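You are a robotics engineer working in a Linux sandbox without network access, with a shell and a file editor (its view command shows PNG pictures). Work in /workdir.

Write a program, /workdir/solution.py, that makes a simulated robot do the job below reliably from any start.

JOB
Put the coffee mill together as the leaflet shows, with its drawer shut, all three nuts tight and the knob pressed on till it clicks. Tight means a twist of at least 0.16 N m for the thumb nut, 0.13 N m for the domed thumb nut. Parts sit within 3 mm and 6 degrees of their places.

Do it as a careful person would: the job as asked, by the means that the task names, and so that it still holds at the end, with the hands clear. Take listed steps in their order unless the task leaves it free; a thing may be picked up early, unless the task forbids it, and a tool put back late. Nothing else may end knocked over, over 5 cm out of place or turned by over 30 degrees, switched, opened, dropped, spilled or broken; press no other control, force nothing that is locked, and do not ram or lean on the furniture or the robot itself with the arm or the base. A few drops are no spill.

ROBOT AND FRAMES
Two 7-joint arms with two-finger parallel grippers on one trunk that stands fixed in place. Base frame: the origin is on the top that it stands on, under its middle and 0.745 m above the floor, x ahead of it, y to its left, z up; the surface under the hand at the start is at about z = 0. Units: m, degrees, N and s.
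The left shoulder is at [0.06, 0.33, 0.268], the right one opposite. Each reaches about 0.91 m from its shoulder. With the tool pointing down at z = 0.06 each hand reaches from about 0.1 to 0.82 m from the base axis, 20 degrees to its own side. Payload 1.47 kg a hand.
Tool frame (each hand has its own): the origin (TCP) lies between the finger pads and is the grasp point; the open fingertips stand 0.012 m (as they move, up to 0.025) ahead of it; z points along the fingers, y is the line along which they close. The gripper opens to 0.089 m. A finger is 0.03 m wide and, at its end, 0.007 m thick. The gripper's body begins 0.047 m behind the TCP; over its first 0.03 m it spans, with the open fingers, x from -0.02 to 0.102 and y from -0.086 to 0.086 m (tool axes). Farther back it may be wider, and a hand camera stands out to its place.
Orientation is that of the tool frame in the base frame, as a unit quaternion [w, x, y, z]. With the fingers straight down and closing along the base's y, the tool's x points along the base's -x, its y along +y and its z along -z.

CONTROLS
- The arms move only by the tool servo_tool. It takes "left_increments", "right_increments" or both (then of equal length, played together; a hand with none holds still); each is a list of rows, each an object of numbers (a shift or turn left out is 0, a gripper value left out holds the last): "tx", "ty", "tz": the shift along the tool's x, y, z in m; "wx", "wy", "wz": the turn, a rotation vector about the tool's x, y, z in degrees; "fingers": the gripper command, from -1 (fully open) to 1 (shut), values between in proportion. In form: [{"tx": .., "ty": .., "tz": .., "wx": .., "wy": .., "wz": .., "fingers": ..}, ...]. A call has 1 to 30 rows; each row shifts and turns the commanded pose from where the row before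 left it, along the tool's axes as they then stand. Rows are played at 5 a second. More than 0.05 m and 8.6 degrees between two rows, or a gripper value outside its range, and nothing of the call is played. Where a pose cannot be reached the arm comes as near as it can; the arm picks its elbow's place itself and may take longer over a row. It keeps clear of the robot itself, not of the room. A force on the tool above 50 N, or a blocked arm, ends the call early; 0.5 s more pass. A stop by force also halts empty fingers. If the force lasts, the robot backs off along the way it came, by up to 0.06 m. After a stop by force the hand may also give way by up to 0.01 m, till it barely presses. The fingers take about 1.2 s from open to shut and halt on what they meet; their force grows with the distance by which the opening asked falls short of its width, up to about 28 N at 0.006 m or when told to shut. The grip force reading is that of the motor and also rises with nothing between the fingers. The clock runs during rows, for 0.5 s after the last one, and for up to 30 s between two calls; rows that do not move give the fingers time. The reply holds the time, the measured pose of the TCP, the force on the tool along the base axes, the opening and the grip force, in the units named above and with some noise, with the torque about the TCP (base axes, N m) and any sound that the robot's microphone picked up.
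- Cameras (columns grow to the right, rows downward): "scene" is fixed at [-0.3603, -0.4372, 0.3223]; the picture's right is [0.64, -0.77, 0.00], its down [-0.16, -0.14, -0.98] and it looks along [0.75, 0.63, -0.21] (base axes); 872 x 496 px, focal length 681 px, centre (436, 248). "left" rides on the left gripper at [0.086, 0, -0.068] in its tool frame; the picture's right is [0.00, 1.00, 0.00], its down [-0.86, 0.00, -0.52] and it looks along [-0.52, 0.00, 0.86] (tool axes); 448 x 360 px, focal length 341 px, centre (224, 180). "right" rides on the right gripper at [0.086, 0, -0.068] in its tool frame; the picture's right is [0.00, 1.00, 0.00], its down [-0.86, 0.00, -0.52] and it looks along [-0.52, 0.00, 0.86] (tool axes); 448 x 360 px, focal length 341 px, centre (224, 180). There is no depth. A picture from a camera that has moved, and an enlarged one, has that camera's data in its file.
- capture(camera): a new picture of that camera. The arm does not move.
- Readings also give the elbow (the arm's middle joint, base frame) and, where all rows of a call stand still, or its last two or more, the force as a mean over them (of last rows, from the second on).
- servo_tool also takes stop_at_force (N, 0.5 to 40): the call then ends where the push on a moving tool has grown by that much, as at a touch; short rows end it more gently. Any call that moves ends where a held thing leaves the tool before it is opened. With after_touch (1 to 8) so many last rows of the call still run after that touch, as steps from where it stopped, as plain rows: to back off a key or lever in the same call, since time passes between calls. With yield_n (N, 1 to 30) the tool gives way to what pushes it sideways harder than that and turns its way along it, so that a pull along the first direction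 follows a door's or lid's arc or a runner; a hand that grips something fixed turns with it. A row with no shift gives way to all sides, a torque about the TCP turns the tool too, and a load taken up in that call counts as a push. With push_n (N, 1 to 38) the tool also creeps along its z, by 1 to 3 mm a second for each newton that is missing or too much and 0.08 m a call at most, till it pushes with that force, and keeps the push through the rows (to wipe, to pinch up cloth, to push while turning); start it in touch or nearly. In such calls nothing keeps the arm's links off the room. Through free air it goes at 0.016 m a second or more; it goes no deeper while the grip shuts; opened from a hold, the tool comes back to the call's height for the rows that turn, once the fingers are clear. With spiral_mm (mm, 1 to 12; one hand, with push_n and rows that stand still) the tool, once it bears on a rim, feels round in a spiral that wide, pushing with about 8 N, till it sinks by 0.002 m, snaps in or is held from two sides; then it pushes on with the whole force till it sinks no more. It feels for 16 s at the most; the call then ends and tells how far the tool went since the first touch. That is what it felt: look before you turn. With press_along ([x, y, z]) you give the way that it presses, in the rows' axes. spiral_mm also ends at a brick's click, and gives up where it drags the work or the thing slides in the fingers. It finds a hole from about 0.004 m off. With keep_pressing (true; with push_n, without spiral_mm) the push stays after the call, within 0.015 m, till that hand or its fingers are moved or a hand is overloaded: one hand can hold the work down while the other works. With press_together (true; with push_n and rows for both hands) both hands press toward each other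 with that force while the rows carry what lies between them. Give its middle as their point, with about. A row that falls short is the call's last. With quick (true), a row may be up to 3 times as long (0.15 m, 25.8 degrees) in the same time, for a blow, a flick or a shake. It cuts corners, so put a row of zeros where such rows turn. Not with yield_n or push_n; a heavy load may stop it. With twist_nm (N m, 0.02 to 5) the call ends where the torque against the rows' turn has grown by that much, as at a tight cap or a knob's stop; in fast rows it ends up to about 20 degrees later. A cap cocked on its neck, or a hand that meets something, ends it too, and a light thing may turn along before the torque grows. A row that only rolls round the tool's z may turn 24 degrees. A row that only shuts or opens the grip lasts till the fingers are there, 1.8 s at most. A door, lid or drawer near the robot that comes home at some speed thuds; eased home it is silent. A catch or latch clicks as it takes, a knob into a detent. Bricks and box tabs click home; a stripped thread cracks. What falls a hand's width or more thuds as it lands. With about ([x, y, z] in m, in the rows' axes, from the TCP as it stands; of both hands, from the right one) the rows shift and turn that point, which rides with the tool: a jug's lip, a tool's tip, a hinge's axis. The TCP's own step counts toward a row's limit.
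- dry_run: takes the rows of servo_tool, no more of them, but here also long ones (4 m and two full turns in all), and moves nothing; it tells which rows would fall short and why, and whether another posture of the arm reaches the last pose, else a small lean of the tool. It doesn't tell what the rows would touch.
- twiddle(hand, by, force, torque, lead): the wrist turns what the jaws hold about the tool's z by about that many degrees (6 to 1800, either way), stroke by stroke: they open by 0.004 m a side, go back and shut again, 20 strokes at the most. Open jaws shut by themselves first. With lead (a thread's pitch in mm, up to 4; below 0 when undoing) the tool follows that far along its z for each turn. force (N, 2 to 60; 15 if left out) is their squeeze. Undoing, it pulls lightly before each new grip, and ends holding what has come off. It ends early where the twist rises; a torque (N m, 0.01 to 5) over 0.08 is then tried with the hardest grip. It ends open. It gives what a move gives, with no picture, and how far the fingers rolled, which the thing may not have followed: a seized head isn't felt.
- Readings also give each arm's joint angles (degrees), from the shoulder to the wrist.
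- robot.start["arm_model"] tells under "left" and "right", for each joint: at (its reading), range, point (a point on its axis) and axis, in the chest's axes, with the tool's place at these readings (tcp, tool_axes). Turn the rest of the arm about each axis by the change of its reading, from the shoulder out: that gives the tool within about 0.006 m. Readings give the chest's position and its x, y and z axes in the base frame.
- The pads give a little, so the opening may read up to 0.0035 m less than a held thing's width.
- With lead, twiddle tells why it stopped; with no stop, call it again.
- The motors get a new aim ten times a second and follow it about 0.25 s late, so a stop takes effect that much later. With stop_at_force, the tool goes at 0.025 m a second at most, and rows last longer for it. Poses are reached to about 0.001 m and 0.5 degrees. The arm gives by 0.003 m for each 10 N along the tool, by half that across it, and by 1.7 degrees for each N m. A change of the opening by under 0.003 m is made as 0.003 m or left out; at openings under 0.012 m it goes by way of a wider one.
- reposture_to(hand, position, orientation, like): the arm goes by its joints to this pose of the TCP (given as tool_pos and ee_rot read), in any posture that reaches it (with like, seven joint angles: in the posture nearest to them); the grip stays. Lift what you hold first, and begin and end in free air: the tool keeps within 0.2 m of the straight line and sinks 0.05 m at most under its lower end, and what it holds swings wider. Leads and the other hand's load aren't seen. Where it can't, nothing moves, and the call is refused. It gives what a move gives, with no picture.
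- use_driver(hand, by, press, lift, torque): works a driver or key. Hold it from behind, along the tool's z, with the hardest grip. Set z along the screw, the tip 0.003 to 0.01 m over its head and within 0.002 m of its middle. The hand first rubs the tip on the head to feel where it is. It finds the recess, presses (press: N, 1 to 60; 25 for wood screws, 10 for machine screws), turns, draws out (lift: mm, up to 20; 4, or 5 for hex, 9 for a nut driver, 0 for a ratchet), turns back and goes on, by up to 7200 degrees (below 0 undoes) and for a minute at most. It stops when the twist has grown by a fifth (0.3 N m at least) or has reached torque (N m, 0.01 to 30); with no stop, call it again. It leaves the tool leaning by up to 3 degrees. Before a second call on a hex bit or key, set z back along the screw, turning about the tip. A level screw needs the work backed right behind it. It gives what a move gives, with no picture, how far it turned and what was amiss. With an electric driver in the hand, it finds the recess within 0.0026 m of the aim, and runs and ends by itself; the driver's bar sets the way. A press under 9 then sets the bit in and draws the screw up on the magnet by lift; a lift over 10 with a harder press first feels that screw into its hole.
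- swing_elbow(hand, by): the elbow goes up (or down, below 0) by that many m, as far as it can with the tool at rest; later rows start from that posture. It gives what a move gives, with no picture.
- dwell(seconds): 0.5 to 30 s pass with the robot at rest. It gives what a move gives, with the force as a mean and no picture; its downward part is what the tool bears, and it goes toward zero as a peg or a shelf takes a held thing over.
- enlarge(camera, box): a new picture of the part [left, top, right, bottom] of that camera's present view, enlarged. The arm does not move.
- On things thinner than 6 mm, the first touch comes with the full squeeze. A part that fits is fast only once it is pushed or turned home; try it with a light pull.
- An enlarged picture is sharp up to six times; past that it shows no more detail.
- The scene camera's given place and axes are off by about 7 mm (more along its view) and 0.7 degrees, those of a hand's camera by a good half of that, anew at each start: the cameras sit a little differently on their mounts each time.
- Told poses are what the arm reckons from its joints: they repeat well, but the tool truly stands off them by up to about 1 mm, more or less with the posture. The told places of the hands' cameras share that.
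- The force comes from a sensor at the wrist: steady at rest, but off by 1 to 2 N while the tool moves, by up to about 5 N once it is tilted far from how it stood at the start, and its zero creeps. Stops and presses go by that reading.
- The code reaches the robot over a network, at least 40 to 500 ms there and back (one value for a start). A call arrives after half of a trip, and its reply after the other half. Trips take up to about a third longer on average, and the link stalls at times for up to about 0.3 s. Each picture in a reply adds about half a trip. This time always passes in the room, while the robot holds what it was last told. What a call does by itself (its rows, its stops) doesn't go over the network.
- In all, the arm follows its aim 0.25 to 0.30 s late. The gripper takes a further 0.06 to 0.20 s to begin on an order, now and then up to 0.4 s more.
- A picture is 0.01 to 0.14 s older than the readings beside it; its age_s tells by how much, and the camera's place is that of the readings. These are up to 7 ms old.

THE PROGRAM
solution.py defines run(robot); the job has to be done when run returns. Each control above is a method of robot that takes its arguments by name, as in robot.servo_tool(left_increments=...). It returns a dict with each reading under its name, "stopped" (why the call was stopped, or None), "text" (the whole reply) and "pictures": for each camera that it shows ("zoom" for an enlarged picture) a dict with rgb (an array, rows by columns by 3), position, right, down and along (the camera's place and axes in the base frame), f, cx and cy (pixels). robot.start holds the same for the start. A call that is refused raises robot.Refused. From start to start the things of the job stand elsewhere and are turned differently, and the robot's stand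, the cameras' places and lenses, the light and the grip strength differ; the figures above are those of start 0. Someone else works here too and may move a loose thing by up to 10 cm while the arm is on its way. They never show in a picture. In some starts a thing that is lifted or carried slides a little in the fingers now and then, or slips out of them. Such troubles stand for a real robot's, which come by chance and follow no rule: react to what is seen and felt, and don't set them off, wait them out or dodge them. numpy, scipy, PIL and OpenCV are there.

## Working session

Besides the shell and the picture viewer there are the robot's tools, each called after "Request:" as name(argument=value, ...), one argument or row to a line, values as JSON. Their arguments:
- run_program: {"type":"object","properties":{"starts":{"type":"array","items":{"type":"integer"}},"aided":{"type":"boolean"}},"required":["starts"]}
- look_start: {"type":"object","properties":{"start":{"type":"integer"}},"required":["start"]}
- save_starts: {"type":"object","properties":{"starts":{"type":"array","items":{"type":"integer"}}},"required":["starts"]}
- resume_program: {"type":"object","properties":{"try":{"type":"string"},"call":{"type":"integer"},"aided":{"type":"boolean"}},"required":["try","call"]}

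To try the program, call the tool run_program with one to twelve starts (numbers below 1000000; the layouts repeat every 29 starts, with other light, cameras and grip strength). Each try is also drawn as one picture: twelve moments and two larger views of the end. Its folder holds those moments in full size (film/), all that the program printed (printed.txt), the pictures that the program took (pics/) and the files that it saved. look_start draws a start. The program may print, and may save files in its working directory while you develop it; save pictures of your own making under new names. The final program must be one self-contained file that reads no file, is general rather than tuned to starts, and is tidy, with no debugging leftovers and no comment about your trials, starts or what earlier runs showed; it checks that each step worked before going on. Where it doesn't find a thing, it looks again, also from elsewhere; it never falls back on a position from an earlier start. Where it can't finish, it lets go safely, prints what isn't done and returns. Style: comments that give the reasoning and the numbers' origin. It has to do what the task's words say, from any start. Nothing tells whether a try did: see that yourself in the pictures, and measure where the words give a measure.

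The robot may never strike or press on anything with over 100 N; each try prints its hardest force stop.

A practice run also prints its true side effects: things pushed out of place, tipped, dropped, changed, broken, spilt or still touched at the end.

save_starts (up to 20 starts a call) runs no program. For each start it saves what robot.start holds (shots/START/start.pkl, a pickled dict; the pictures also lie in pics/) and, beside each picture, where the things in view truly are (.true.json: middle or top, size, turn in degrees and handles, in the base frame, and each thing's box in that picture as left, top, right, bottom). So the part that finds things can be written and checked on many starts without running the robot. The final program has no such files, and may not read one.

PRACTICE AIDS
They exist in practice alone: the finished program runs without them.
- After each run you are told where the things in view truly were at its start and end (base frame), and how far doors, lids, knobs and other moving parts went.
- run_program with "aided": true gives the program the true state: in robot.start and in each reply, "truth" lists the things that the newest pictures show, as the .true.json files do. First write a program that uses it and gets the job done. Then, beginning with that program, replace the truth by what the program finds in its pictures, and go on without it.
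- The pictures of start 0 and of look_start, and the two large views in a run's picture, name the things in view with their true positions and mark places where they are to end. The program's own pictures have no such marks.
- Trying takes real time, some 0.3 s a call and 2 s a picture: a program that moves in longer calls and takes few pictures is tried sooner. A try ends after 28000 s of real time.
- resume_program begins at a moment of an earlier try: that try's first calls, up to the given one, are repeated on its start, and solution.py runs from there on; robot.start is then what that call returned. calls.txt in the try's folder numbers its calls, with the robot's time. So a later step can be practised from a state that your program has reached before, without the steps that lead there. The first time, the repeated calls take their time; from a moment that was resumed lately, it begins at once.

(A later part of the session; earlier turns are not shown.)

```bash
cd /workdir && cat src/a_geom.py src/b_parts.py
```

```text
import bisect
import collections
import contextlib
import functools
import heapq
import itertools

import cv2
import numpy as np
from scipy import ndimage
from scipy.spatial import ConvexHull, KDTree
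from scipy.spatial.transform import Rotation

# ---------------------------------------------------------------------------------------------
# Poses are 4 x 4 matrices.  Lengths are in mm and angles in degrees, except in calls to the robot.
# ---------------------------------------------------------------------------------------------
X, Y, Z = np.eye(3)
norm = np.linalg.norm


def unit(v):
    return v / np.maximum(norm(v, axis=-1, keepdims=True), 1e-9)


def shift(x=0.0, y=0.0, z=0.0):
    pose = np.eye(4)
    pose[:3, 3] = (x, y, z) if np.isscalar(x) else x
    return pose


def turn(axis, degrees=1.0):
    pose = np.eye(4)
    pose[:3, :3] = Rotation.from_rotvec(np.asarray(axis, float) * degrees, degrees=True).as_matrix()
    return pose


def inv(pose):
    return np.linalg.inv(pose)


def apply(pose, points):
    return np.asarray(points, float) @ pose[:3, :3].T + pose[:3, 3]


def rotvec(pose):
    return Rotation.from_matrix(pose[:3, :3]).as_rotvec(degrees=True)


def angle(a, b):
    return float(np.degrees(np.arccos(np.clip(unit(a) @ unit(b), -1, 1))))


def heading(v):
    return float(np.degrees(np.arctan2(v[1], v[0])))


def wrap(degrees, period=360.0):
    return (degrees + period / 2) % period - period / 2


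def spun(pose, about, by):
    """The pose turned by the rotation vector `by` (base axes) round the point `about`."""
    return shift(about) @ turn(by) @ shift(-np.asarray(about)) @ pose


def swing(a, b):
    """The rotation vector of the shortest turn from direction a to direction b."""
    axis = np.cross(a, b)
    return (unit(axis) if norm(axis) > 1e-6 else unit(np.cross(a, [0.6, 0.8, 0.1]))) * angle(a, b)


# ---------------------------------------------------------------------------------------------
# Shapes: turned and extruded pieces.  A shape knows its edges (for finding it in pictures) and
# the distance from any point to it (for what hides what, and for keeping clear).
# ---------------------------------------------------------------------------------------------
def polygon_distance(corners, u, v):
    """Signed distance from the points (u, v) to a polygon, below 0 inside."""
    square, inside = np.full(u.shape, np.inf), np.zeros(u.shape, bool)
    for a, b in zip(corners, np.roll(corners, -1, 0)):
        (du, dv), pu, pv = b - a, u - a[0], v - a[1]
        t = np.clip((pu * du + pv * dv) / (du * du + dv * dv), 0, 1)
        square = np.minimum(square, (pu - t * du) ** 2 + (pv - t * dv) ** 2)
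        if dv:
            inside ^= ((a[1] > v) != (b[1] > v)) & (pu < pv * du / dv)
    return np.where(inside, -1, 1) * np.sqrt(square)


class Piece:
    """A polygon that is turned round z (given as r, z) or drawn out along z (given as x, y)."""

    def __init__(self, corners, heights=None, at=np.eye(4), hole=False, stuff=""):
        corners = np.array(corners, float)
        u, v = corners.T
        self.corners = corners if u @ np.roll(v, -1) > v @ np.roll(u, -1) else corners[::-1]
        self.heights, self.at, self.hole, self.stuff = heights, at, hole, stuff

    def distance(self, points):
        x, y, z = apply(inv(self.at), points).T
        if self.heights is None:
            # The side that lies on the axis is no surface, so it is moved out of the way.
            corners = self.corners - np.outer(self.corners[:, 0] == 0, [50, 0])
            return polygon_distance(corners, np.hypot(x, y), z)
        across = polygon_distance(self.corners, x, y)
        along = np.maximum(self.heights[0] - z, z - self.heights[1])
        outside = np.hypot(np.maximum(across, 0), np.maximum(along, 0))
        return outside + np.minimum(np.maximum(across, along), 0)

    def lines(self):
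        """The mesh's lines, each as: start, end and the normals of the two faces that meet there."""
        a, b = self.corners, np.roll(self.corners, -1, 0)
        out = unit((b - a)[:, ::-1] * [1, -1])
        lines = []
        for p, q, n, before in zip(a, b, out, np.roll(out, 1, 0)):
            if self.heights is not None:
                low, high = self.heights
                side = [*n, 0]
                lines += [([*p, low], [*q, low], side, -Z), ([*p, high], [*q, high], side, Z),
                          ([*p, low], [*p, high], side, [*before, 0])]
                continue
            step = np.pi / 24
            for t in np.arange(48) * step:
                def at(rz, dt):
                    return [rz[0] * np.cos(t + dt * step), rz[0] * np.sin(t + dt * step), rz[1]]
                if p[0] > 0:
                    lines.append((at(p, 0), at(p, 1), at(n, 0.5), at(before, 0.5)))
                if abs(n[0]) > 0.05 and p[0] + q[0] > 0:
                    lines.append((at(p, 0), at(q, 0), at(n, 0.5), at(n, -0.5)))
        lines = np.array(lines, float) @ self.at[:3, :3].T
        lines[:, :2] += self.at[:3, 3]
        lines[:, 2:] *= -1 if self.hole else 1
        return lines


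def lathe(*profile, **more):
    return Piece(profile, **more)


def rod(radius, low, high, **more):
    return lathe((0, low), (radius, low), (radius, high), (0, high), **more)


def box(x0, x1, y0, y1, z0, z1, **more):
    return Piece([(x0, y0), (x1, y0), (x1, y1), (x0, y1)], (z0, z1), **more)


class Shape:
    MARGIN = 8.0

    def __init__(self, *pieces, cell=0.5, period=360):
        """`period` is the turn round z after which it looks the same again, or 0 for a round shape."""
        self.pieces, self.cell, self.period = pieces, cell, period
        lines = np.concatenate([piece.lines() for piece in pieces])
        length = norm(lines[:, 1] - lines[:, 0], axis=1)
        count = np.ceil(length / (2.5 * cell)).astype(int)
        share = np.concatenate([(np.arange(n) + 0.5) / n for n in count])[:, None]
        start, end, first, second = np.repeat(lines, count, 0).transpose(1, 0, 2)
        points = start + share * (end - start)
        outward = unit(first + second)
        # Lines that are buried in another piece, or where two pieces lie flush, are no edges.
        keep = (self.exact(points + 0.3 * outward) > 0.05) & (np.abs(self.exact(points)) < 0.25)
        keep &= np.minimum(self.exact(points + 0.3 * first), self.exact(points + 0.3 * second)) > -0.25
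        self.points, self.along, self.outward = points[keep], unit(end - start)[keep], outward[keep]
        self.first, self.second = first[keep], second[keep]
        self.length = np.repeat(length / count, count)[keep]
        self.crease = (self.first * self.second).sum(1) < 0.8
        self.low, self.high = self.points.min(0), self.points.max(0)
        self.middle, self.radius = (self.low + self.high) / 2, norm(self.high - self.low) / 2
        self.field = None
        self.skin, self.facing, self.stuff = self.surface(max(2.5, 3 * cell))

    def surface(self, spacing):
        """Evenly spread points on the faces, with their normals and what they are made of."""
        axes = [np.linspace(a, b, int((b - a) / spacing) + 2) for a, b in zip(self.low - 0.1, self.high + 0.1)]
        points = np.stack(np.meshgrid(*axes), -1).reshape(-1, 3)
        points = points[np.abs(self.exact(points)) < 0.55 * spacing]
        points = np.random.default_rng(0).permutation(points)  # so that any part of the list is a fair sample
        for _ in range(2):
            d = self.exact(points)
            normals = unit(np.stack([self.exact(points + 0.05 * e) - d for e in (X, Y, Z)], 1))
            points = points - d[:, None] * normals
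        solid = [piece for piece in self.pieces if not piece.hole]
        nearest = np.argmin([piece.distance(points) for piece in solid], axis=0)
        return points, normals, np.array([piece.stuff for piece in solid])[nearest]

    def exact(self, points):
        distance = np.full(len(points), np.inf)
        for piece in self.pieces:
            d = piece.distance(points)
            distance = np.maximum(distance, -d) if piece.hole else np.minimum(distance, d)
        return distance

    def distance(self, points):
        """As exact(), but read from a table that is made at the first use."""
        origin = self.low - self.MARGIN
        if self.field is None:
            xs, ys, zs = (np.arange(a, b + self.MARGIN, self.cell) for a, b in zip(origin, self.high))
            plane = np.stack(np.meshgrid(0, ys, zs, indexing="ij"), -1).reshape(-1, 3)
            slices = [self.exact(plane + x * X).astype(np.float32) for x in xs]
            self.field = np.reshape(slices, (len(xs), len(ys), len(zs)))
        index = np.rint((points - origin) / self.cell).astype(int)
        held = np.clip(index, 0, np.array(self.field.shape) - 1)
        beyond = np.sqrt(((index - held) ** 2).sum(-1)) * self.cell
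        return self.field[held[..., 0], held[..., 1], held[..., 2]] + beyond

    def hides(self, points, eye):
        """Which points (in the shape's frame) are hidden from the eye by this shape."""
        ray = unit(eye - points)
        nearest = ((self.middle - points) * ray).sum(1)
        todo = np.flatnonzero(norm(points + nearest[:, None] * ray - self.middle, axis=1) < self.radius)
        depth = np.maximum(nearest - self.radius, self.cell)
        hidden = np.zeros(len(points), bool)
        while len(todo):
            d = self.distance(points[todo] + depth[todo, None] * ray[todo])
            hidden[todo] = d < -0.3 * self.cell
            depth[todo] += np.maximum(d, 2 * self.cell)
            todo = todo[~hidden[todo] & (depth[todo] < nearest[todo] + self.radius)]
        return hidden

    def edges(self, eye, most):
        """Evenly spread points (as indices) on the outlines and creases that the eye sees."""
        ray = eye - self.points
        a, b = (ray * self.first).sum(1) > 0, (ray * self.second).sum(1) > 0
        index = np.flatnonzero((a != b) | (self.crease & a))
        seen = norm(np.cross(unit(ray[index]), self.along[index]), axis=1) * self.length[index]
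        run = np.cumsum(seen)
        index = np.unique(index[np.searchsorted(run, (np.arange(most) + 0.5) / most * run[-1])])
        return index[~self.hides(self.points[index] + 0.6 * self.cell * self.outward[index], eye)]


def gap(points, solids, most=20.0):
    """How far the points keep from the table and from the solids (shape, pose), up to `most`."""
    least = min(most, points[:, 2].min())
    low, high = points.min(0), points.max(0)
    for shape, pose in solids:
        middle = apply(pose, shape.middle)
        if least < 0 or norm(middle - np.clip(middle, low, high)) > shape.radius + least:
            continue
        local = (points - pose[:3, 3]) @ pose[:3, :3]
        local = local[(np.abs(local - shape.middle) < shape.high - shape.middle + least).all(1)]
        if len(local):
            rough = shape.distance(local)
            if rough.min() < least + shape.cell:
                least = min(least, shape.exact(local[np.argsort(rough)[:60]]).min())
    return least


def collide(poses, points, solids):
    """For each pose, whether the points surely come within 1 mm of something.  Quicker than gap()."""
    points = np.array([apply(pose, points) for pose in poses])
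    hit = points[..., 2].min(1) < 1
    for shape, pose in solids:
        which, index = np.nonzero((norm(points - apply(pose, shape.middle), axis=-1) < shape.radius) & ~hit[:, None])
        local = (points[which, index] - pose[:3, 3]) @ pose[:3, :3]
        hit[which[shape.distance(local) < 1 - 0.5 * shape.cell]] = True
    return hit
# ---------------------------------------------------------------------------------------------
# The kit, measured on enlarged pictures.  Each part has its origin under it, on the axis of the
# mill, and stands as it will in the mill, whose x points from the drawer to the back.
# ---------------------------------------------------------------------------------------------
POST_Y, POST_TOP = 55.0, 142.0
CASE_HALF, CASE_TOP, PLINTH_TOP = 64.0, 80.0, 12.0
CRANK_ARM = 80.0
BOARD_TOP = 10.0


def segment(radius, chord):
    t = np.linspace(-1, 1, 28) * np.arccos(chord / radius)
    return radius * np.c_[np.cos(t), np.sin(t)]


def rounded(half, low, high, radius):
    t = np.radians([0, 30, 60, 90, 90, 120, 150, 180, 180, 210, 240, 270, 270, 300, 330, 360])
    middles = [(half - radius, high - radius), (radius - half, high - radius),
               (radius - half, low + radius), (half - radius, low + radius)]
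    return np.repeat(middles, 4, 0) + radius * np.c_[np.cos(t), np.sin(t)]


def pin(radius, low, high, **more):
    return lathe((0, low), (radius, low), (radius, high - 1), (radius - 1, high), (0, high), **more)


# The plinth's edges are rounded by 3 mm; the box that has the same outline from above is a little smaller.
CASE = Shape(
    box(-89.6, 73.6, -73.6, 73.6, 1.4, 10.6, stuff="grey"),
    box(-63.7, 63.7, -63.7, 63.7, PLINTH_TOP, 79.7, stuff="brown"), box(-63.8, 32, -30.3, 30.3, 11.9, 47.7, hole=True),
    lathe((0, 79.8), (25, 79.8), (23.4, 78.3), (23.4, 66.3), (5.6, 66.3), (4, 65), (4, 58), (0, 58), hole=True),
    *(pin(2.9, 79.7, POST_TOP, at=shift(y=y), stuff="grey") for y in (-POST_Y, POST_Y)), cell=1.5)
DRAWER = Shape(
    box(0, 93.3, -28, 28, 0, 34.2, stuff="wood"), box(0, 89.1, -24, 24, 4.4, 34.25, hole=True),
    box(0, 93.35, -24, 24, 31.1, 34.25, hole=True), box(-6.3, 0, -33.8, 33.8, 0.4, 38.5, stuff="brown"),
    lathe((0, 0), (4, 0), (4, 8.8), (7, 8.8), (8, 9.8), (8, 16), (6.5, 17.5), (0, 17.5),
          at=shift(-6.3, 0, 21.4) @ turn(Y, -90), stuff="brass"), cell=1.0)
SQUARE = Shape(box(-3.3, 3.3, -3.3, 3.3, 89.8, 101.3, stuff="grey"), pin(2.5, 101.3, 112, stuff="grey"), cell=0.25)
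SPINDLE = Shape(
    lathe((0, 0), (3, 0), (4, 1), (4, 13.7), (15.5, 13.7), (15.5, 17.5), (7.7, 37.5), (4.9, 37.5), (4.9, 89.8),
          (0, 89.8), stuff="grey"), *SQUARE.pieces, period=0)
RING = Shape(lathe((19.4, 0), (22, 0), (23, 1), (23, 27), (22, 28), (19.4, 28), stuff="grey"), period=0)
HOPPER = Shape(lathe((23.6, 0), (27, 0), (27, 14), (46, 30.7), (46, 42), (43.5, 42), (43.5, 32.6), (23.6, 14.7),
                     stuff="copper"), cell=0.8, period=0)
BRIDGE = Shape(box(-11, 11, -67, 67, 0, 7.8, stuff="grey"), rod(5.6, -0.05, 7.85, hole=True),
               *(rod(3.7, -0.05, 7.85, hole=True, at=shift(y=y)) for y in (-POST_Y, POST_Y)), period=180)
NUT = Shape(lathe((4.1, 0), (6.8, 0), (6.8, 4), (11.4, 4), (11.4, 14), (4.1, 14), (3.2, 13.1), (3.2, 0.9),
                  stuff="brass"), cell=0.4, period=0)
LID = Shape(
    Piece(segment(46.7, 12), (7.2, 10.5), stuff="brown"), Piece(segment(41, 12.4), (0, 7.2), stuff="wood"),
    lathe((0, 10.5), (4.9, 10.5), (4.9, 14.8), (5.9, 14.8), (6.9, 15.8), (6.9, 25), (6.3, 26.4), (4.9, 27), (0, 27),
          at=shift(27), stuff="brass"))
WHEEL = Shape(lathe((6.4, 0), (16.4, 0), (16.4, 11.8), (6.4, 11.8), (5.5, 10.9), (5.5, 0.9), stuff="grey"), cell=0.4, period=0)
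CRANK = Shape(
    rod(11, 0, 11, stuff="red"), box(0, CRANK_ARM, -5.8, 5.8, 3.8, 10.9, stuff="red"),
    rod(8, 0, 11, at=shift(CRANK_ARM), stuff="red"), pin(2.9, 11, 23, at=shift(CRANK_ARM), stuff="grey"),
    box(-3.9, 3.9, -3.9, 3.9, -0.05, 11.05, hole=True))
DOME = Shape(lathe((3.5, 0), (10.4, 0), (10.4, 12), (9, 12), (8, 16), (4.9, 19.5), (0, 20.8), (0, 12), (2.7, 12),
                   (2.7, 0.8), stuff="grey"), cell=0.4, period=0)
KNOB = Shape(lathe((4.4, 0), (7.5, 0), (7.5, 2.9), (13, 14), (13.6, 19.7), (13.3, 28), (10.8, 33), (5.3, 35.5),
                   (0, 36), (0, 13), (3.3, 13), (3.3, 1), stuff="ebony"), cell=0.4, period=0)

# What stands round about: two boards that the parts come on, one with a holder and one with two
# battens, and the leaflet, which leans back.
BOARD = Shape(box(-135, 135, -120, 120, 0, BOARD_TOP, stuff="wood"), cell=2.0)
HOLDER = Shape(lathe((4.5, 10), (19.8, 10), (19.8, 26), (4.5, 26), at=shift(75, -65), stuff="wood"))
BATTENS = Shape(*(box(10, 50, y - 4, y + 4, 10, 18, stuff="wood") for y in (-30, 30)))
LEAFLET = Shape(box(0, 3, -210, 210, 3, 300, at=turn(Y, 27.3), stuff="grey"), cell=3.0)

# ---------------------------------------------------------------------------------------------
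# The hand, in the tool frame: the sizes given with the robot, and the rest from pictures that
# one hand took of the other.  A finger has its origin at the middle of its pad's tip.
# ---------------------------------------------------------------------------------------------
FULL_OPEN = 88.8
CAMERA = shift(86, 0, -68) @ turn(Y, -31.25) @ turn(Z, 90)
EDGEWISE = turn(X, 90) @ turn(Y, 90)  # for outlines given as (y, z) and drawn out along x
FLATWISE = turn(X, 90)                # for outlines given as (x, z) and drawn out along y
PAD_END = 2.2                         # the rubber ends that far short of the nominal fingertip
BACKING = box(-8.3, 8.3, 7, 13.9, -44, -12.7)
TIP = Shape(Piece(rounded(14.9, -39.6, -PAD_END, 2.8), (-2, -0.15), at=FLATWISE),
            Piece(rounded(16.3, -41, -2.1, 1.5), (-7, -2), at=FLATWISE), BACKING, cell=0.6)
FINGER = Shape(
    Piece(rounded(16, -41, 0, 2), (-7, 0), at=FLATWISE), BACKING, box(-13, 13, 4, 17, -58, -39),
    Piece([(8, -44), (14, -38), (32, -56), (50, -60), (50, -80), (8, -80)], (-8, 8), at=EDGEWISE), cell=1.0)
PALM = Shape(
    Piece([(-20, -46), (26, -46), (37, -150), (-37, -150)], (-52, 52), at=FLATWISE),
    box(-54, -28, -22, 22, -119, -79), box(68, 106, -14, 14, -94, -60),
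    Piece([(30, -130), (30, -112), (75, -80), (85, -92)], (-7, 7), at=FLATWISE),
    rod(50, -290, -150), cell=3.0)


def tip_ahead(opening):
    """The fingers hang on links of 55 mm, so their tips come forward as they shut (12 to 25 mm)."""
    return 12.0 + np.sqrt(55.0 ** 2 - (opening / 2 - 9) ** 2) - 42.05


def fingers(tool, opening):
    return [(FINGER, tool @ turn(Z, side) @ shift(0, opening / 2, tip_ahead(opening))) for side in (0, 180)]


@functools.lru_cache(maxsize=64)
def hull(opening):
    """Points on the hand.  The palm is known less well than the fingers, so it is taken 3 mm larger."""
    finger = np.vstack([FINGER.points[::2], FINGER.skin[::3]])
    palm = np.vstack([PALM.skin + 3 * PALM.facing, PALM.points[::2] + 3 * PALM.outward[::2]])
    return np.vstack([palm, *(apply(pose, finger) for _, pose in fingers(np.eye(4), opening))])


@functools.lru_cache(maxsize=64)
def sketch(opening):
    """A few of the hand's points: its outermost ones and a sample of the rest."""
    points = hull(opening)
    return np.vstack([points[ConvexHull(points).vertices[::2]], points[::25]])


# The robot's own foot plate, mast and arm bases.
FOOT = Shape(box(-60, 100, -45, 45, 0, 100), rod(40, 0, 420), cell=4.0)
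ARM_BASE = Shape(rod(66, 0, 330), cell=4.0)
```

```bash
cd /workdir && cat src/c_vision.py src/d_hand.py
```

```text
# ---------------------------------------------------------------------------------------------
# Pictures, and fitting a shape's edges to them.
# ---------------------------------------------------------------------------------------------
# Log colour (brightness, red less green, green less blue) as measured against the table's wood,
# which takes out the light and the camera's cast: the mean, then the spread.  Glare draws every
# colour toward grey, hence the paler entries; shade deepens the case's brown.
COLOURS = (("wood", (-0.2, 0.0, 0.0), (0.5, 0.04, 0.06)),
           ("grey", (-0.2, -0.19, -0.27), (0.8, 0.06, 0.08)), ("grey", (-0.4, -0.08, -0.15), (0.4, 0.04, 0.05)),
           ("brown", (-0.55, 0.19, 0.0), (0.45, 0.06, 0.1)), ("brown", (-0.15, 0.05, -0.15), (0.3, 0.06, 0.05)),
           ("brown", (-1.45, 0.33, 0.3), (0.3, 0.08, 0.1)),
           ("brass", (-0.3, 0.04, 0.48), (0.5, 0.08, 0.16)),
           ("copper", (-0.6, 0.34, 0.22), (0.4, 0.08, 0.08)),
           ("red", (-0.5, 0.58, -0.17), (0.5, 0.18, 0.09)),
           ("ebony", (-1.2, 0.07, -0.08), (0.25, 0.08, 0.08)))
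STUFFS = list(dict.fromkeys(name for name, _, _ in COLOURS))


def log_colour(rgb):
    r, g, b = cv2.split(np.log(cv2.GaussianBlur(rgb.astype(np.float32), (0, 0), 1.0) + 10))
    return np.dstack([(r + g + b) / 3, r - g, g - b])


def wood_colour(pictures):
    """Most of what the survey shows is wood, apart from the fingers in the lowest third."""
    return np.median(np.concatenate([log_colour(p.rgb)[:220:4, ::4].reshape(-1, 3) for p in pictures]), axis=0)


class Picture:
    FAINT = 0.02  # the least step in log colour per pixel that counts as an edge, above the grain

    def __init__(self, told, tool, mount, blockers=(), wood=None):
        self.rgb, self.f, self.wood = told["rgb"], float(told["f"]), wood
        self.centre = np.array([told["cx"], told["cy"]], float) - 0.5
        self.size = np.array(self.rgb.shape[1::-1])
        self.told = shift(np.array(told["position"]) * 1000.0)
        axes = np.column_stack([told["right"], told["down"], told["along"]])
        self.told[:3, :3] = Rotation.from_matrix(axes).as_matrix()
        self.tool, self.blockers = tool, list(blockers)
        self.set_mount(mount)
        self.fields = {}

    def set_mount(self, mount):
        """`mount` is where the camera truly sits, in the frame of its told place."""
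        self.pose = self.told @ mount
        self.eye = self.pose[:3, 3]

    def project(self, points):
        p = (np.asarray(points, float) - self.eye) @ self.pose[:3, :3]
        return p[..., :2] * (self.f / np.maximum(p[..., 2:], 1.0)) + self.centre

    def rays(self, pixels):
        p = (np.asarray(pixels, float) - self.centre) / self.f
        return unit(p @ self.pose[:3, :2].T + self.pose[:3, 2])

    def on_level(self, pixels, z):
        ray = self.rays(pixels)
        return self.eye + ray * ((z - self.eye[2]) / np.minimum(ray[..., 2:], -1e-3))

    def scale(self, point):
        """Pixels per mm at that point."""
        return self.f / max((point - self.eye) @ self.pose[:3, 2], 1.0)

    def hidden(self, points, blockers=()):
        hidden = np.zeros(len(points), bool)
        for shape, pose in (*self.blockers, *blockers):
            back, index = inv(pose), np.flatnonzero(~hidden)
            hidden[index] = shape.hides(apply(back, points[index]), apply(back, self.eye))
        return hidden

    def shows(self, points, blockers=()):
        pixels = self.project(points)
        seen = ((pixels > 2) & (pixels < self.size - 3)).all(1)
        seen[seen] = ~self.hidden(points[seen], blockers)
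        return seen

    def edge_field(self):
        """Squared colour gradient as two channels with the angle doubled, so that its sign drops out.

        Logarithms make it independent of the light; hue steps count extra because shadows have none.
        """
        if "edge" not in self.fields:
            r, g, b = cv2.split(np.log(self.rgb.astype(np.float32) + 14))
            total = 0
            for channel, blur in (((r + g + b) / 3, 0.8), (1.6 * (r - g), 1.2), (1.2 * (g - b), 1.2)):
                smooth = cv2.GaussianBlur(channel, (0, 0), blur)
                du, dv = (cv2.Scharr(smooth, -1, *order, scale=1 / 32) for order in ((1, 0), (0, 1)))
                total = total + np.dstack([du * du - dv * dv, 2 * du * dv])
            self.fields["edge"] = total
        return self.fields["edge"]

    def stuff_at(self, points):
        """For each point, how likely its pixel shows each of the STUFFS."""
        if "stuff" not in self.fields:
            colour = log_colour(self.rgb) - self.wood
            # Each picture has its own exposure, so brightness is taken against the wood in it.
            wooden = np.abs(colour[..., 1:]).max(-1) < 0.07
            colour[..., 0] -= np.median(colour[wooden, 0]) if wooden.mean() > 0.05 else 0
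            odds = np.zeros(colour.shape[:2] + (len(STUFFS),), np.float32)
            for name, mean, spread in COLOURS:
                off = (colour - np.float32(mean)) / np.float32(spread)
                odds[..., STUFFS.index(name)] += np.exp(-0.5 * (off * off).sum(-1))
            self.fields["stuff"] = np.uint8(255 * odds / (odds.sum(-1, keepdims=True) + 0.003))
        u, v = np.clip(np.rint(self.project(points)), 0, self.size - 1).astype(int).T
        return self.fields["stuff"][v, u] / 255

    def edge_maps(self, spread):
        """For eight directions, how clear an edge lies within `spread` pixels, less the clutter round it."""
        if spread not in self.fields:
            field, maps = self.edge_field(), []
            disc = cv2.getStructuringElement(cv2.MORPH_ELLIPSE, (2 * spread - 1,) * 2)
            for t in np.arange(8) * np.pi / 4:
                along = np.maximum(field @ np.float32([np.cos(t), np.sin(t)]), 0)
                clear = along / (np.hypot(*cv2.split(field)) + self.FAINT ** 2)
                near = cv2.GaussianBlur(cv2.dilate(clear ** 2, disc), (0, 0), 0.5 * spread)
                maps.append(100 * (near - 0.7 * cv2.blur(near, (10 * spread + 1,) * 2)))
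            self.fields[spread] = np.int8(maps)
        return self.fields[spread]


def sample(image, pixels):
    pixels = np.asarray(pixels, np.float32)
    flat = np.clip(pixels.reshape(-1, pixels.shape[-2], 2), -9, 9999)
    values = cv2.remap(image, flat, None, cv2.INTER_LINEAR)
    return values.reshape(pixels.shape[:-1] + image.shape[2:])


def outline(shape, pose, picture, most, blockers=()):
    """A shape's edge points that the picture shows: in space, as pixels, and the edges' normals."""
    index = shape.edges(apply(inv(pose), picture.eye), most)
    points = apply(pose, shape.points[index])
    seen = picture.shows(points + 0.5 * shape.outward[index] @ pose[:3, :3].T, blockers)
    points, along = points[seen], shape.along[index[seen]] @ pose[:3, :3].T
    pixels = picture.project(points)
    return points, pixels, unit(picture.project(points + 0.1 * along) - pixels)[:, ::-1] * [1, -1]


def match(shape, pose, picture, reach, most=400, blockers=()):
    """Looks across each of the shape's edges for an edge in the picture, up to `reach` mm away.

    Gives the points, the direction in space in which each was sought, how far off the picture's
    edge lies (mm) and how clear it is (0 to 1).
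    """
    points, pixels, normal = outline(shape, pose, picture, most, blockers)
    if len(points) < 5:
        return np.zeros((0, 3)), np.zeros((0, 3)), np.zeros(0), np.zeros(0)
    scale = picture.f / ((points - picture.eye) @ picture.pose[:3, 2])
    span = max(reach * np.median(scale), 2.5)
    steps = np.arange(-np.ceil(span) - 1, np.ceil(span) + 1.1, 0.5)
    line = pixels[:, None] + steps[:, None] * normal[:, None]
    side = normal[:, None, ::-1] * [1.5, -1.5]
    field = sum(sample(picture.edge_field(), line + k * side) for k in (-1, 0, 1)) / 3
    u, v = normal.T[:, :, None]
    strength = np.sqrt(np.maximum(field[..., 0] * (u * u - v * v) + field[..., 1] * 2 * u * v, 0))
    before, here, after = strength[:, :-2], strength[:, 1:-1], strength[:, 2:]
    clear = here ** 2 / (here ** 2 + picture.FAINT ** 2) * ((here >= before) & (here > after))
    merit = clear * here ** 0.3 * np.exp(-(steps[1:-1] / span) ** 2)
    best = np.arange(len(points)), merit.argmax(1)
    bend = np.minimum(before[best] - 2 * here[best] + after[best], -1e-9)
    offset = steps[1:-1][best[1]] + 0.25 * np.clip((before[best] - after[best]) / bend, -2, 2)
    axes = picture.pose[:3, :3]
    slant = ((pixels - picture.centre) * normal).sum(1) / picture.f
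    return points, normal @ axes[:, :2].T - np.outer(slant, axes[:, 2]), offset / scale, clear[best]


def solve(rows, offsets, weights, prior, pull, tolerance):
    """Least squares in which offsets well beyond `tolerance` lose their say."""
    step = np.zeros(rows.shape[1])
    for k in (2.0, 1.4, 1.0, 1.0):
        w = weights / (1 + ((offsets - rows @ step) / (k * tolerance)) ** 2) ** 2
        step = np.linalg.solve(rows.T @ (rows * w[:, None]) + prior, rows.T @ (w * offsets) + pull)
    return step


def motion_rows(points, directions, about):
    """How far each point moves along its direction per mm of shift and per degree of turn."""
    return np.hstack([directions, np.radians(np.cross(points - about, directions))])


def fit(shape, pose, pictures, reaches=(3, 2, 1.2, 0.8, 0.6), slack=None, blockers=(), axes=np.eye(3)):
    """Moves the shape till its edges lie on the pictures' edges.

    `slack` says how far (mm and degrees, in `axes`) it may be expected to lie from the given pose.
    """
    first = pose
    scaled = np.kron(np.eye(2), axes) / np.array(slack or (10, 10, 10, 20, 20, 20), float)
    prior = scaled @ scaled.T
    for reach in reaches:
        middle = apply(pose, shape.middle)
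        found = [match(shape, pose, p, reach, 300, blockers) for p in pictures]
        points, directions, offsets, clear = map(np.concatenate, zip(*found))
        if len(points) < 10:
            break
        back = np.r_[apply(first, shape.middle) - middle, rotvec(first @ inv(pose))]
        # Neighbouring points err alike, so each counts as a measurement good to twice the reach.
        step = solve(motion_rows(points, directions, middle), offsets, clear / (2 * reach) ** 2,
                     prior, prior @ back, 0.4 * reach)
        pose = shift(step[:3]) @ spun(pose, middle, step[3:])
    return pose


def agreement(shape, pose, pictures, blockers=(), within=0.4):
    """The share of the shape's edges that the pictures bear out."""
    marks = []
    for picture in pictures:
        _, _, offsets, clear = match(shape, pose, picture, 1.5 * within, 300, blockers)
        limit = max(within, 1.0 / picture.scale(apply(pose, shape.middle)))
        marks.append(clear * np.exp(-0.5 * (offsets / limit) ** 2))
    marks = np.concatenate(marks)
    return float(marks.sum() / max(len(marks), 30))


def scan(shape, pose, shifts, pictures, within, blockers=(), most=60):
    """For each shift of the pose, how well the pictures have edges within so many mm of the shape's."""
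    total, count = np.zeros(len(shifts)), np.zeros(len(shifts))
    for picture in pictures:
        index = shape.edges(apply(inv(pose), picture.eye), most)
        points = apply(pose, shape.points[index])
        free = ~picture.hidden(points, blockers)
        points, along = points[free], shape.along[index[free]] @ pose[:3, :3].T
        du, dv = (picture.project(points + 0.1 * along) - picture.project(points)).T
        layer = np.rint(np.arctan2(du, -dv) / (np.pi / 8)).astype(np.int32) % 8
        axes, (width, height) = picture.pose[:3, :3], picture.size
        x, y, z = np.float32((points - picture.eye) @ axes).T[:, None] + np.float32(shifts @ axes).T[:, :, None]
        scale = np.float32(picture.f) / np.maximum(z, 1)
        u, v = (np.int32(w * scale + np.float32(c + 0.5)) for w, c in zip((x, y), picture.centre))
        inside = (u > 1) & (u < width - 2) & (v > 1) & (v < height - 2)
        depth = max(norm(apply(pose, shape.middle) - picture.eye), 1.0)
        maps = picture.edge_maps(max(1, int(round(within * picture.f / depth))))
        total += (maps.take((layer * height + v) * width + u, mode="clip") * inside).sum(1)
        count += inside.sum(1)
    # The half view added below keeps a pose from winning by a few points at a picture's border.
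    return total / 100 / (count + most / 2)


def lattice(step, *spans):
    """Shifts on a grid; each span is (from, to) along x, y and z."""
    return np.stack(np.meshgrid(*(np.arange(a, b + 0.01, step) for a, b in spans)), -1).reshape(-1, 3)


def rough_mount(tips):
    """Where a hand's camera sits to a millimetre or two, from pictures of its fingers (pose, picture)."""
    mount = np.eye(4)
    for step, span in ((1.5, 15), (0.7, 3)):
        shifts = lattice(step, *[(-span, span)] * 3)
        merit = 0
        for pose, picture in tips:
            picture.set_mount(mount)
            merit += scan(TIP, pose, -shifts @ picture.pose[:3, :3].T, [picture], 0.7 * step)
        mount = mount @ shift(shifts[merit.argmax()])
    return mount


def calibrate(mount, case, of_case, tips):
    """Refines the mount: views of the case from all round pin down its axes, the fingers its place."""
    # The case stands flat on the table; the mount is off by some 4 mm and 0.4 degrees.
    prior = np.diag(1 / np.array([10, 10, 0.05, 0.05, 0.05, 5, 6, 6, 6, 0.5, 0.5, 0.5]) ** 2)
    first = case = shift(*case[:2, 3]) @ turn(Z, heading(case[:, 0]))
    for reach in (6, 4, 3, 2, 1.5, 1.2, 1, 0.8):
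        rows, offsets, weights = [], [], []
        middle = apply(case, CASE.middle)
        for shape, pose, picture in [(CASE, case, p) for p in of_case] + [(TIP, *tip) for tip in tips]:
            picture.set_mount(mount)
            axes = picture.pose[:3, :3]
            points, directions, offset, clear = match(shape, pose, picture, min(reach, 6 if shape is CASE else 1), 500)
            rows.append(np.hstack([motion_rows(points, directions, middle) * (shape is CASE),
                                   -motion_rows((points - picture.eye) @ axes, directions @ axes, 0)]))
            offsets.append(offset)
            weights.append(clear / (2 * reach) ** 2)
        back = np.r_[apply(first, CASE.middle) - middle, rotvec(first @ inv(case)), -mount[:3, 3], -rotvec(mount)]
        step = solve(*map(np.concatenate, (rows, offsets, weights)), prior, prior @ back, 0.4 * reach)
        case = shift(step[:3]) @ spun(case, middle, step[3:6])
        mount = mount @ shift(step[6:9]) @ turn(step[9:])
    for picture in of_case:
        picture.set_mount(mount)
    return case, mount


def colour_match(shape, pose, pictures, blockers=()):
    """The share of the shape's faces that the pictures show in the right colour.  Wood proves nothing."""
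    index = np.flatnonzero(shape.stuff != "wood")[:400]
    normals = shape.facing[index] @ pose[:3, :3].T
    points = apply(pose, shape.skin[index]) + shape.cell * normals
    stuff = np.array([STUFFS.index(name) for name in shape.stuff[index]])
    right = total = 0.0
    for picture in pictures:
        weight = np.maximum((unit(picture.eye - points) * normals).sum(1), 0)
        weight *= picture.shows(points, [(shape, pose), *blockers])
        right += weight @ picture.stuff_at(points)[np.arange(len(points)), stuff]
        total += weight.sum()
    return right / max(total, 1.0)
# ---------------------------------------------------------------------------------------------
# One arm: moving, feeling, gripping and looking.
# ---------------------------------------------------------------------------------------------
DOWN = turn(Y, 180)  # fingers straight down, camera toward the robot


class Setback(Exception):
    """A step didn't go as meant.  It is tried again from a fresh look."""


def twist_of(tool):
    """How far the tool is turned round the vertical, apart from its lean."""
    return heading((turn(swing(tool[:3, 2], -Z)) @ tool @ DOWN)[:2, 0])


def camera_pose(target, distance, bearing, pitch):
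    """The tool pose from which its camera looks at `target` along that bearing and down by `pitch`."""
    camera = turn(Z, bearing) @ turn(Y, pitch) @ turn(Y, 90) @ turn(Z, 90) @ shift(z=-distance)
    return shift(target) @ camera @ inv(CAMERA)


def rows_along(poses):
    rows = []
    for a, b in zip(poses, poses[1:]):
        step = inv(a) @ b
        rows.append(dict(zip(("tx", "ty", "tz", "wx", "wy", "wz"), map(float, (*step[:3, 3] / 1000, *rotvec(step))))))
    return rows


def apart(a, b):
    """How far two poses are from each other, in mm and in degrees."""
    return float(norm(a[:3, 3] - b[:3, 3])), float(norm(rotvec(a @ inv(b))))


def between(a, b, step):
    """Poses from a to b, at most `step` mm and 8 degrees apart."""
    far, by = b[:3, 3] - a[:3, 3], rotvec(b @ inv(a))
    count = int(max(norm(far) / step, norm(by) / 8)) + 2
    return [shift(t * far) @ spun(a, a[:3, 3], t * by) for t in np.linspace(0, 1, count)]


class Joints:
    """The arm's model."""

    def __init__(self, model, chest):
        self.at, self.axes, self.limits = (np.array(model[key], float) for key in ("at", "axis", "range"))
        self.points = 1000 * np.add(model["point"], chest)
        self.tool = shift(1000 * np.add(model["tcp"], chest))
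        self.tool[:3, :3] = Rotation.from_matrix(np.transpose(model["tool_axes"])).as_matrix()

    def chain(self, angles):
        """The tool's pose, and each joint's point and axis."""
        moved, points, axes = np.eye(4), [], []
        for point, axis, by in zip(self.points, self.axes, angles - self.at):
            points.append(apply(moved, point))
            axes.append(moved[:3, :3] @ axis)
            moved = moved @ spun(np.eye(4), point, axis * by)
        return moved @ self.tool, np.array(points), np.array(axes)

    def forward(self, angles):
        return self.chain(angles)[0]

    def bones(self, angles):
        """Points along the middle of the arm, which is about 100 mm thick."""
        tool, points, _ = self.chain(angles)
        corners = [*points[1:5], points[6], apply(tool, -120 * Z)]
        return np.vstack([np.linspace(a, b, int(norm(b - a) / 30) + 2) for a, b in zip(corners, corners[1:])])

    def solve(self, goal, angles):
        """Joint angles for that pose near the given ones, or None.  The upper arm's twist is changed last."""
        ease = np.array([1, 1, 0.2, 1, 1, 1, 1.0])
        for _ in range(40):
            tool, points, axes = self.chain(angles)
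            error = np.r_[(goal - tool)[:3, 3] / 5, rotvec(goal @ inv(tool))]
            if norm(error) < 0.2:
                return angles
            # How the tool shifts (in units of 5 mm) and turns per degree of each joint.
            rates = np.vstack([np.radians(np.cross(axes, tool[:3, 3] - points)).T / 5, axes.T])
            step = ease * np.linalg.lstsq(np.vstack([rates * ease, 0.05 * np.eye(7)]), np.r_[error, np.zeros(7)])[0]
            angles = np.clip(angles + step / max(1, norm(step) / 25), *(self.limits + [4, -4]).T)
        return None


class Hand:
    WRIST = (0, 0, -247)  # where the forearm comes to the tool's axis

    def __init__(self, robot, name, readings):
        self.robot, self.name, self.readings = robot, name, readings
        self.side = 1 if name == "left" else -1
        self.joints = Joints(robot.start["arm_model"][name], robot.start["chest position"])
        self.shoulder = self.joints.points[0]
        self.parking = shift(320, 450 * self.side, 330) @ turn(Z, 70 * self.side) @ DOWN
        self.mount, self.wood = np.eye(4), None
        self.part, self.hold = None, None  # what it holds, and that part's pose in the tool frame
        self.gripped = 0.0                 # the opening at which it took that part
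        self.last_seen = (0.0, None)       # the belief and the pose that its camera last gave for it

    def call(self, control, **arguments):
        reply = getattr(self.robot, control)(**arguments)
        self.readings.update(reply)
        if self.part:
            self.part.pose = self.pose @ self.hold
            if self.opening < 0.5 * self.gripped:
                self.lose_grip()
        return reply

    def lose_grip(self):
        part, self.part = self.part, None
        part.lose()
        raise Setback(f"the {part.name} slipped out of the fingers")

    def read(self, what):
        return np.array(self.readings[f"{self.name}_{what}"], float)

    @property
    def pose(self):
        pose = shift(self.read("tool_pos") * 1000)
        pose[:3, :3] = Rotation.from_quat(np.roll(self.read("ee_rot"), -1)).as_matrix()
        return pose

    @property
    def opening(self):
        return float(np.clip(self.read("gripper_width") * 1000, 0, FULL_OPEN))

    def points(self):
        """Points on the hand and on what it holds, in the tool frame."""
        load = [apply(self.hold, self.part.shape.skin[:700])] if self.part else []
        return np.vstack([hull(round(self.opening)), *load])

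    def solids(self):
        return [(PALM, self.pose), *fingers(self.pose, self.opening)]

    def bearing_to(self, tool):
        return heading(apply(tool, self.WRIST) - self.shoulder)

    def roll(self, tool):
        """About where the last joint stands for this pose.  It ends where the camera faces the shoulder."""
        return wrap(twist_of(tool) - self.bearing_to(tool) - 180)

    def stretch(self, tool):
        return norm(apply(tool, self.WRIST) - self.shoulder)

    def strain(self, tool):
        """How awkward a pose is.  The elbow is fully bent at a stretch of 166 mm and straight near 710."""
        stretch, tilt = self.stretch(tool), angle(tool[:3, 2], -Z)
        if not 205 < stretch < 690 or tilt > 82 or norm(apply(tool, self.WRIST)[:2] - self.shoulder[:2]) < 150:
            return np.inf
        over = np.array([(265 - stretch) / 35, (stretch - 600) / 40, (abs(self.roll(tool)) - 110) / 30, tilt / 40])
        return float((np.maximum(over, 0) ** 2).sum())

    def plain_posture(self, tool):
        """Joint angles for the pose with the elbow on top, from where all joints have room both ways."""
        for forearm in (0, 70, -70):
            guess = [-self.side * self.bearing_to(tool), 0, 0, 110, forearm, 80, self.side * self.roll(tool)]
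            angles = self.joints.solve(tool, np.array(guess, float))
            if angles is not None and abs(angles[2]) < 50:
                # The arm has to keep off the mast in the robot's middle, and off the other arm's base.
                bones = self.joints.bones(angles)[:, :2]
                return angles if min(norm(bones, axis=1).min(), norm(bones + self.shoulder[:2] * [-1, 1], axis=1).min() - 50) > 100 else None
        return None

    def reposture(self, angles):
        goal = self.joints.forward(angles)
        try:
            reply = self.call("reposture_to", hand=self.name, position=(goal[:3, 3] / 1000).tolist(), like=angles.tolist(),
                              orientation=np.roll(Rotation.from_matrix(goal[:3, :3]).as_quat(), 1).tolist())
        except self.robot.Refused:
            return False
        if reply["stopped"]:
            self.wait(1.0)
            raise Setback(f"the {self.name} arm didn't get there ({reply['stopped']})")
        return True

    def reaches(self, *goals):
        rows = rows_along([self.pose, *goals])
        return "fall short" not in self.robot.dry_run(**{f"{self.name}_increments": rows})["text"]

    def servo(self, rows, **options):
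        for first in range(0, len(rows), 30):
            reply = self.call("servo_tool", **{f"{self.name}_increments": rows[first:first + 30]}, **options)
            if reply["stopped"]:
                break
        return reply

    def wait(self, seconds):
        return self.servo([{}] * round(5 * seconds))

    def move(self, goal, step=40.0):
        """Goes straight to the goal, with two still rows at the end for the arm to catch up."""
        reply = self.servo(rows_along(between(self.pose, goal, step)) + [{}, {}])
        if reply["stopped"] or apart(self.pose, goal)[0] > 12:
            self.wait(1.0)  # if the stop was for a slip, the fingers shut meanwhile
            raise Setback(f"the {self.name} arm didn't get there ({reply['stopped']})")

    def align(self, goal, within=0.3):
        """A move ends up to 1 mm off, but the readings tell by how much, so that is made up for."""
        for _ in range(4):
            far, turned = apart(self.pose, goal)
            if far < within and turned < 0.4:
                break
            self.move(goal, step=15.0)

    def feel(self, goal, force=5.0, step=4.0):
        """Goes toward the goal till something is in the way.  Tells whether it was."""
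        return bool(self.servo(rows_along(between(self.pose, goal, step)), stop_at_force=force)["stopped"])

    def open_to(self, opening):
        self.servo([{"fingers": float(np.clip(1 - 2 * opening / FULL_OPEN, -1, 1))}])

    def look(self, target=None, radius=None):
        """A picture from where the hand is: the whole view, or enlarged to `radius` round `target`."""
        tool = self.pose
        if target is None:
            told = self.robot.capture(camera=self.name)["pictures"][self.name]
        else:
            wide = self.robot.start["pictures"][self.name]
            size = np.array(wide["rgb"].shape[1::-1])
            p = apply(inv(tool @ CAMERA @ self.mount), target)
            # Enlarging gains nothing beyond six times.
            half = np.clip(wide["f"] * radius / p[2] / size[1], 1 / 12, 1 / 2) * size
            centre = np.clip(p[:2] / p[2] * wide["f"] + (wide["cx"], wide["cy"]), half, size - half)
            corners = [int(round(c)) for c in (*(centre - half), *(centre + half))]
            told = self.robot.enlarge(camera=self.name, box=corners)["pictures"]["zoom"]
        load = [(self.part.shape, self.part.pose)] if self.part else []
        return Picture(told, tool, self.mount, fingers(tool, self.opening) + load, self.wood)
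```

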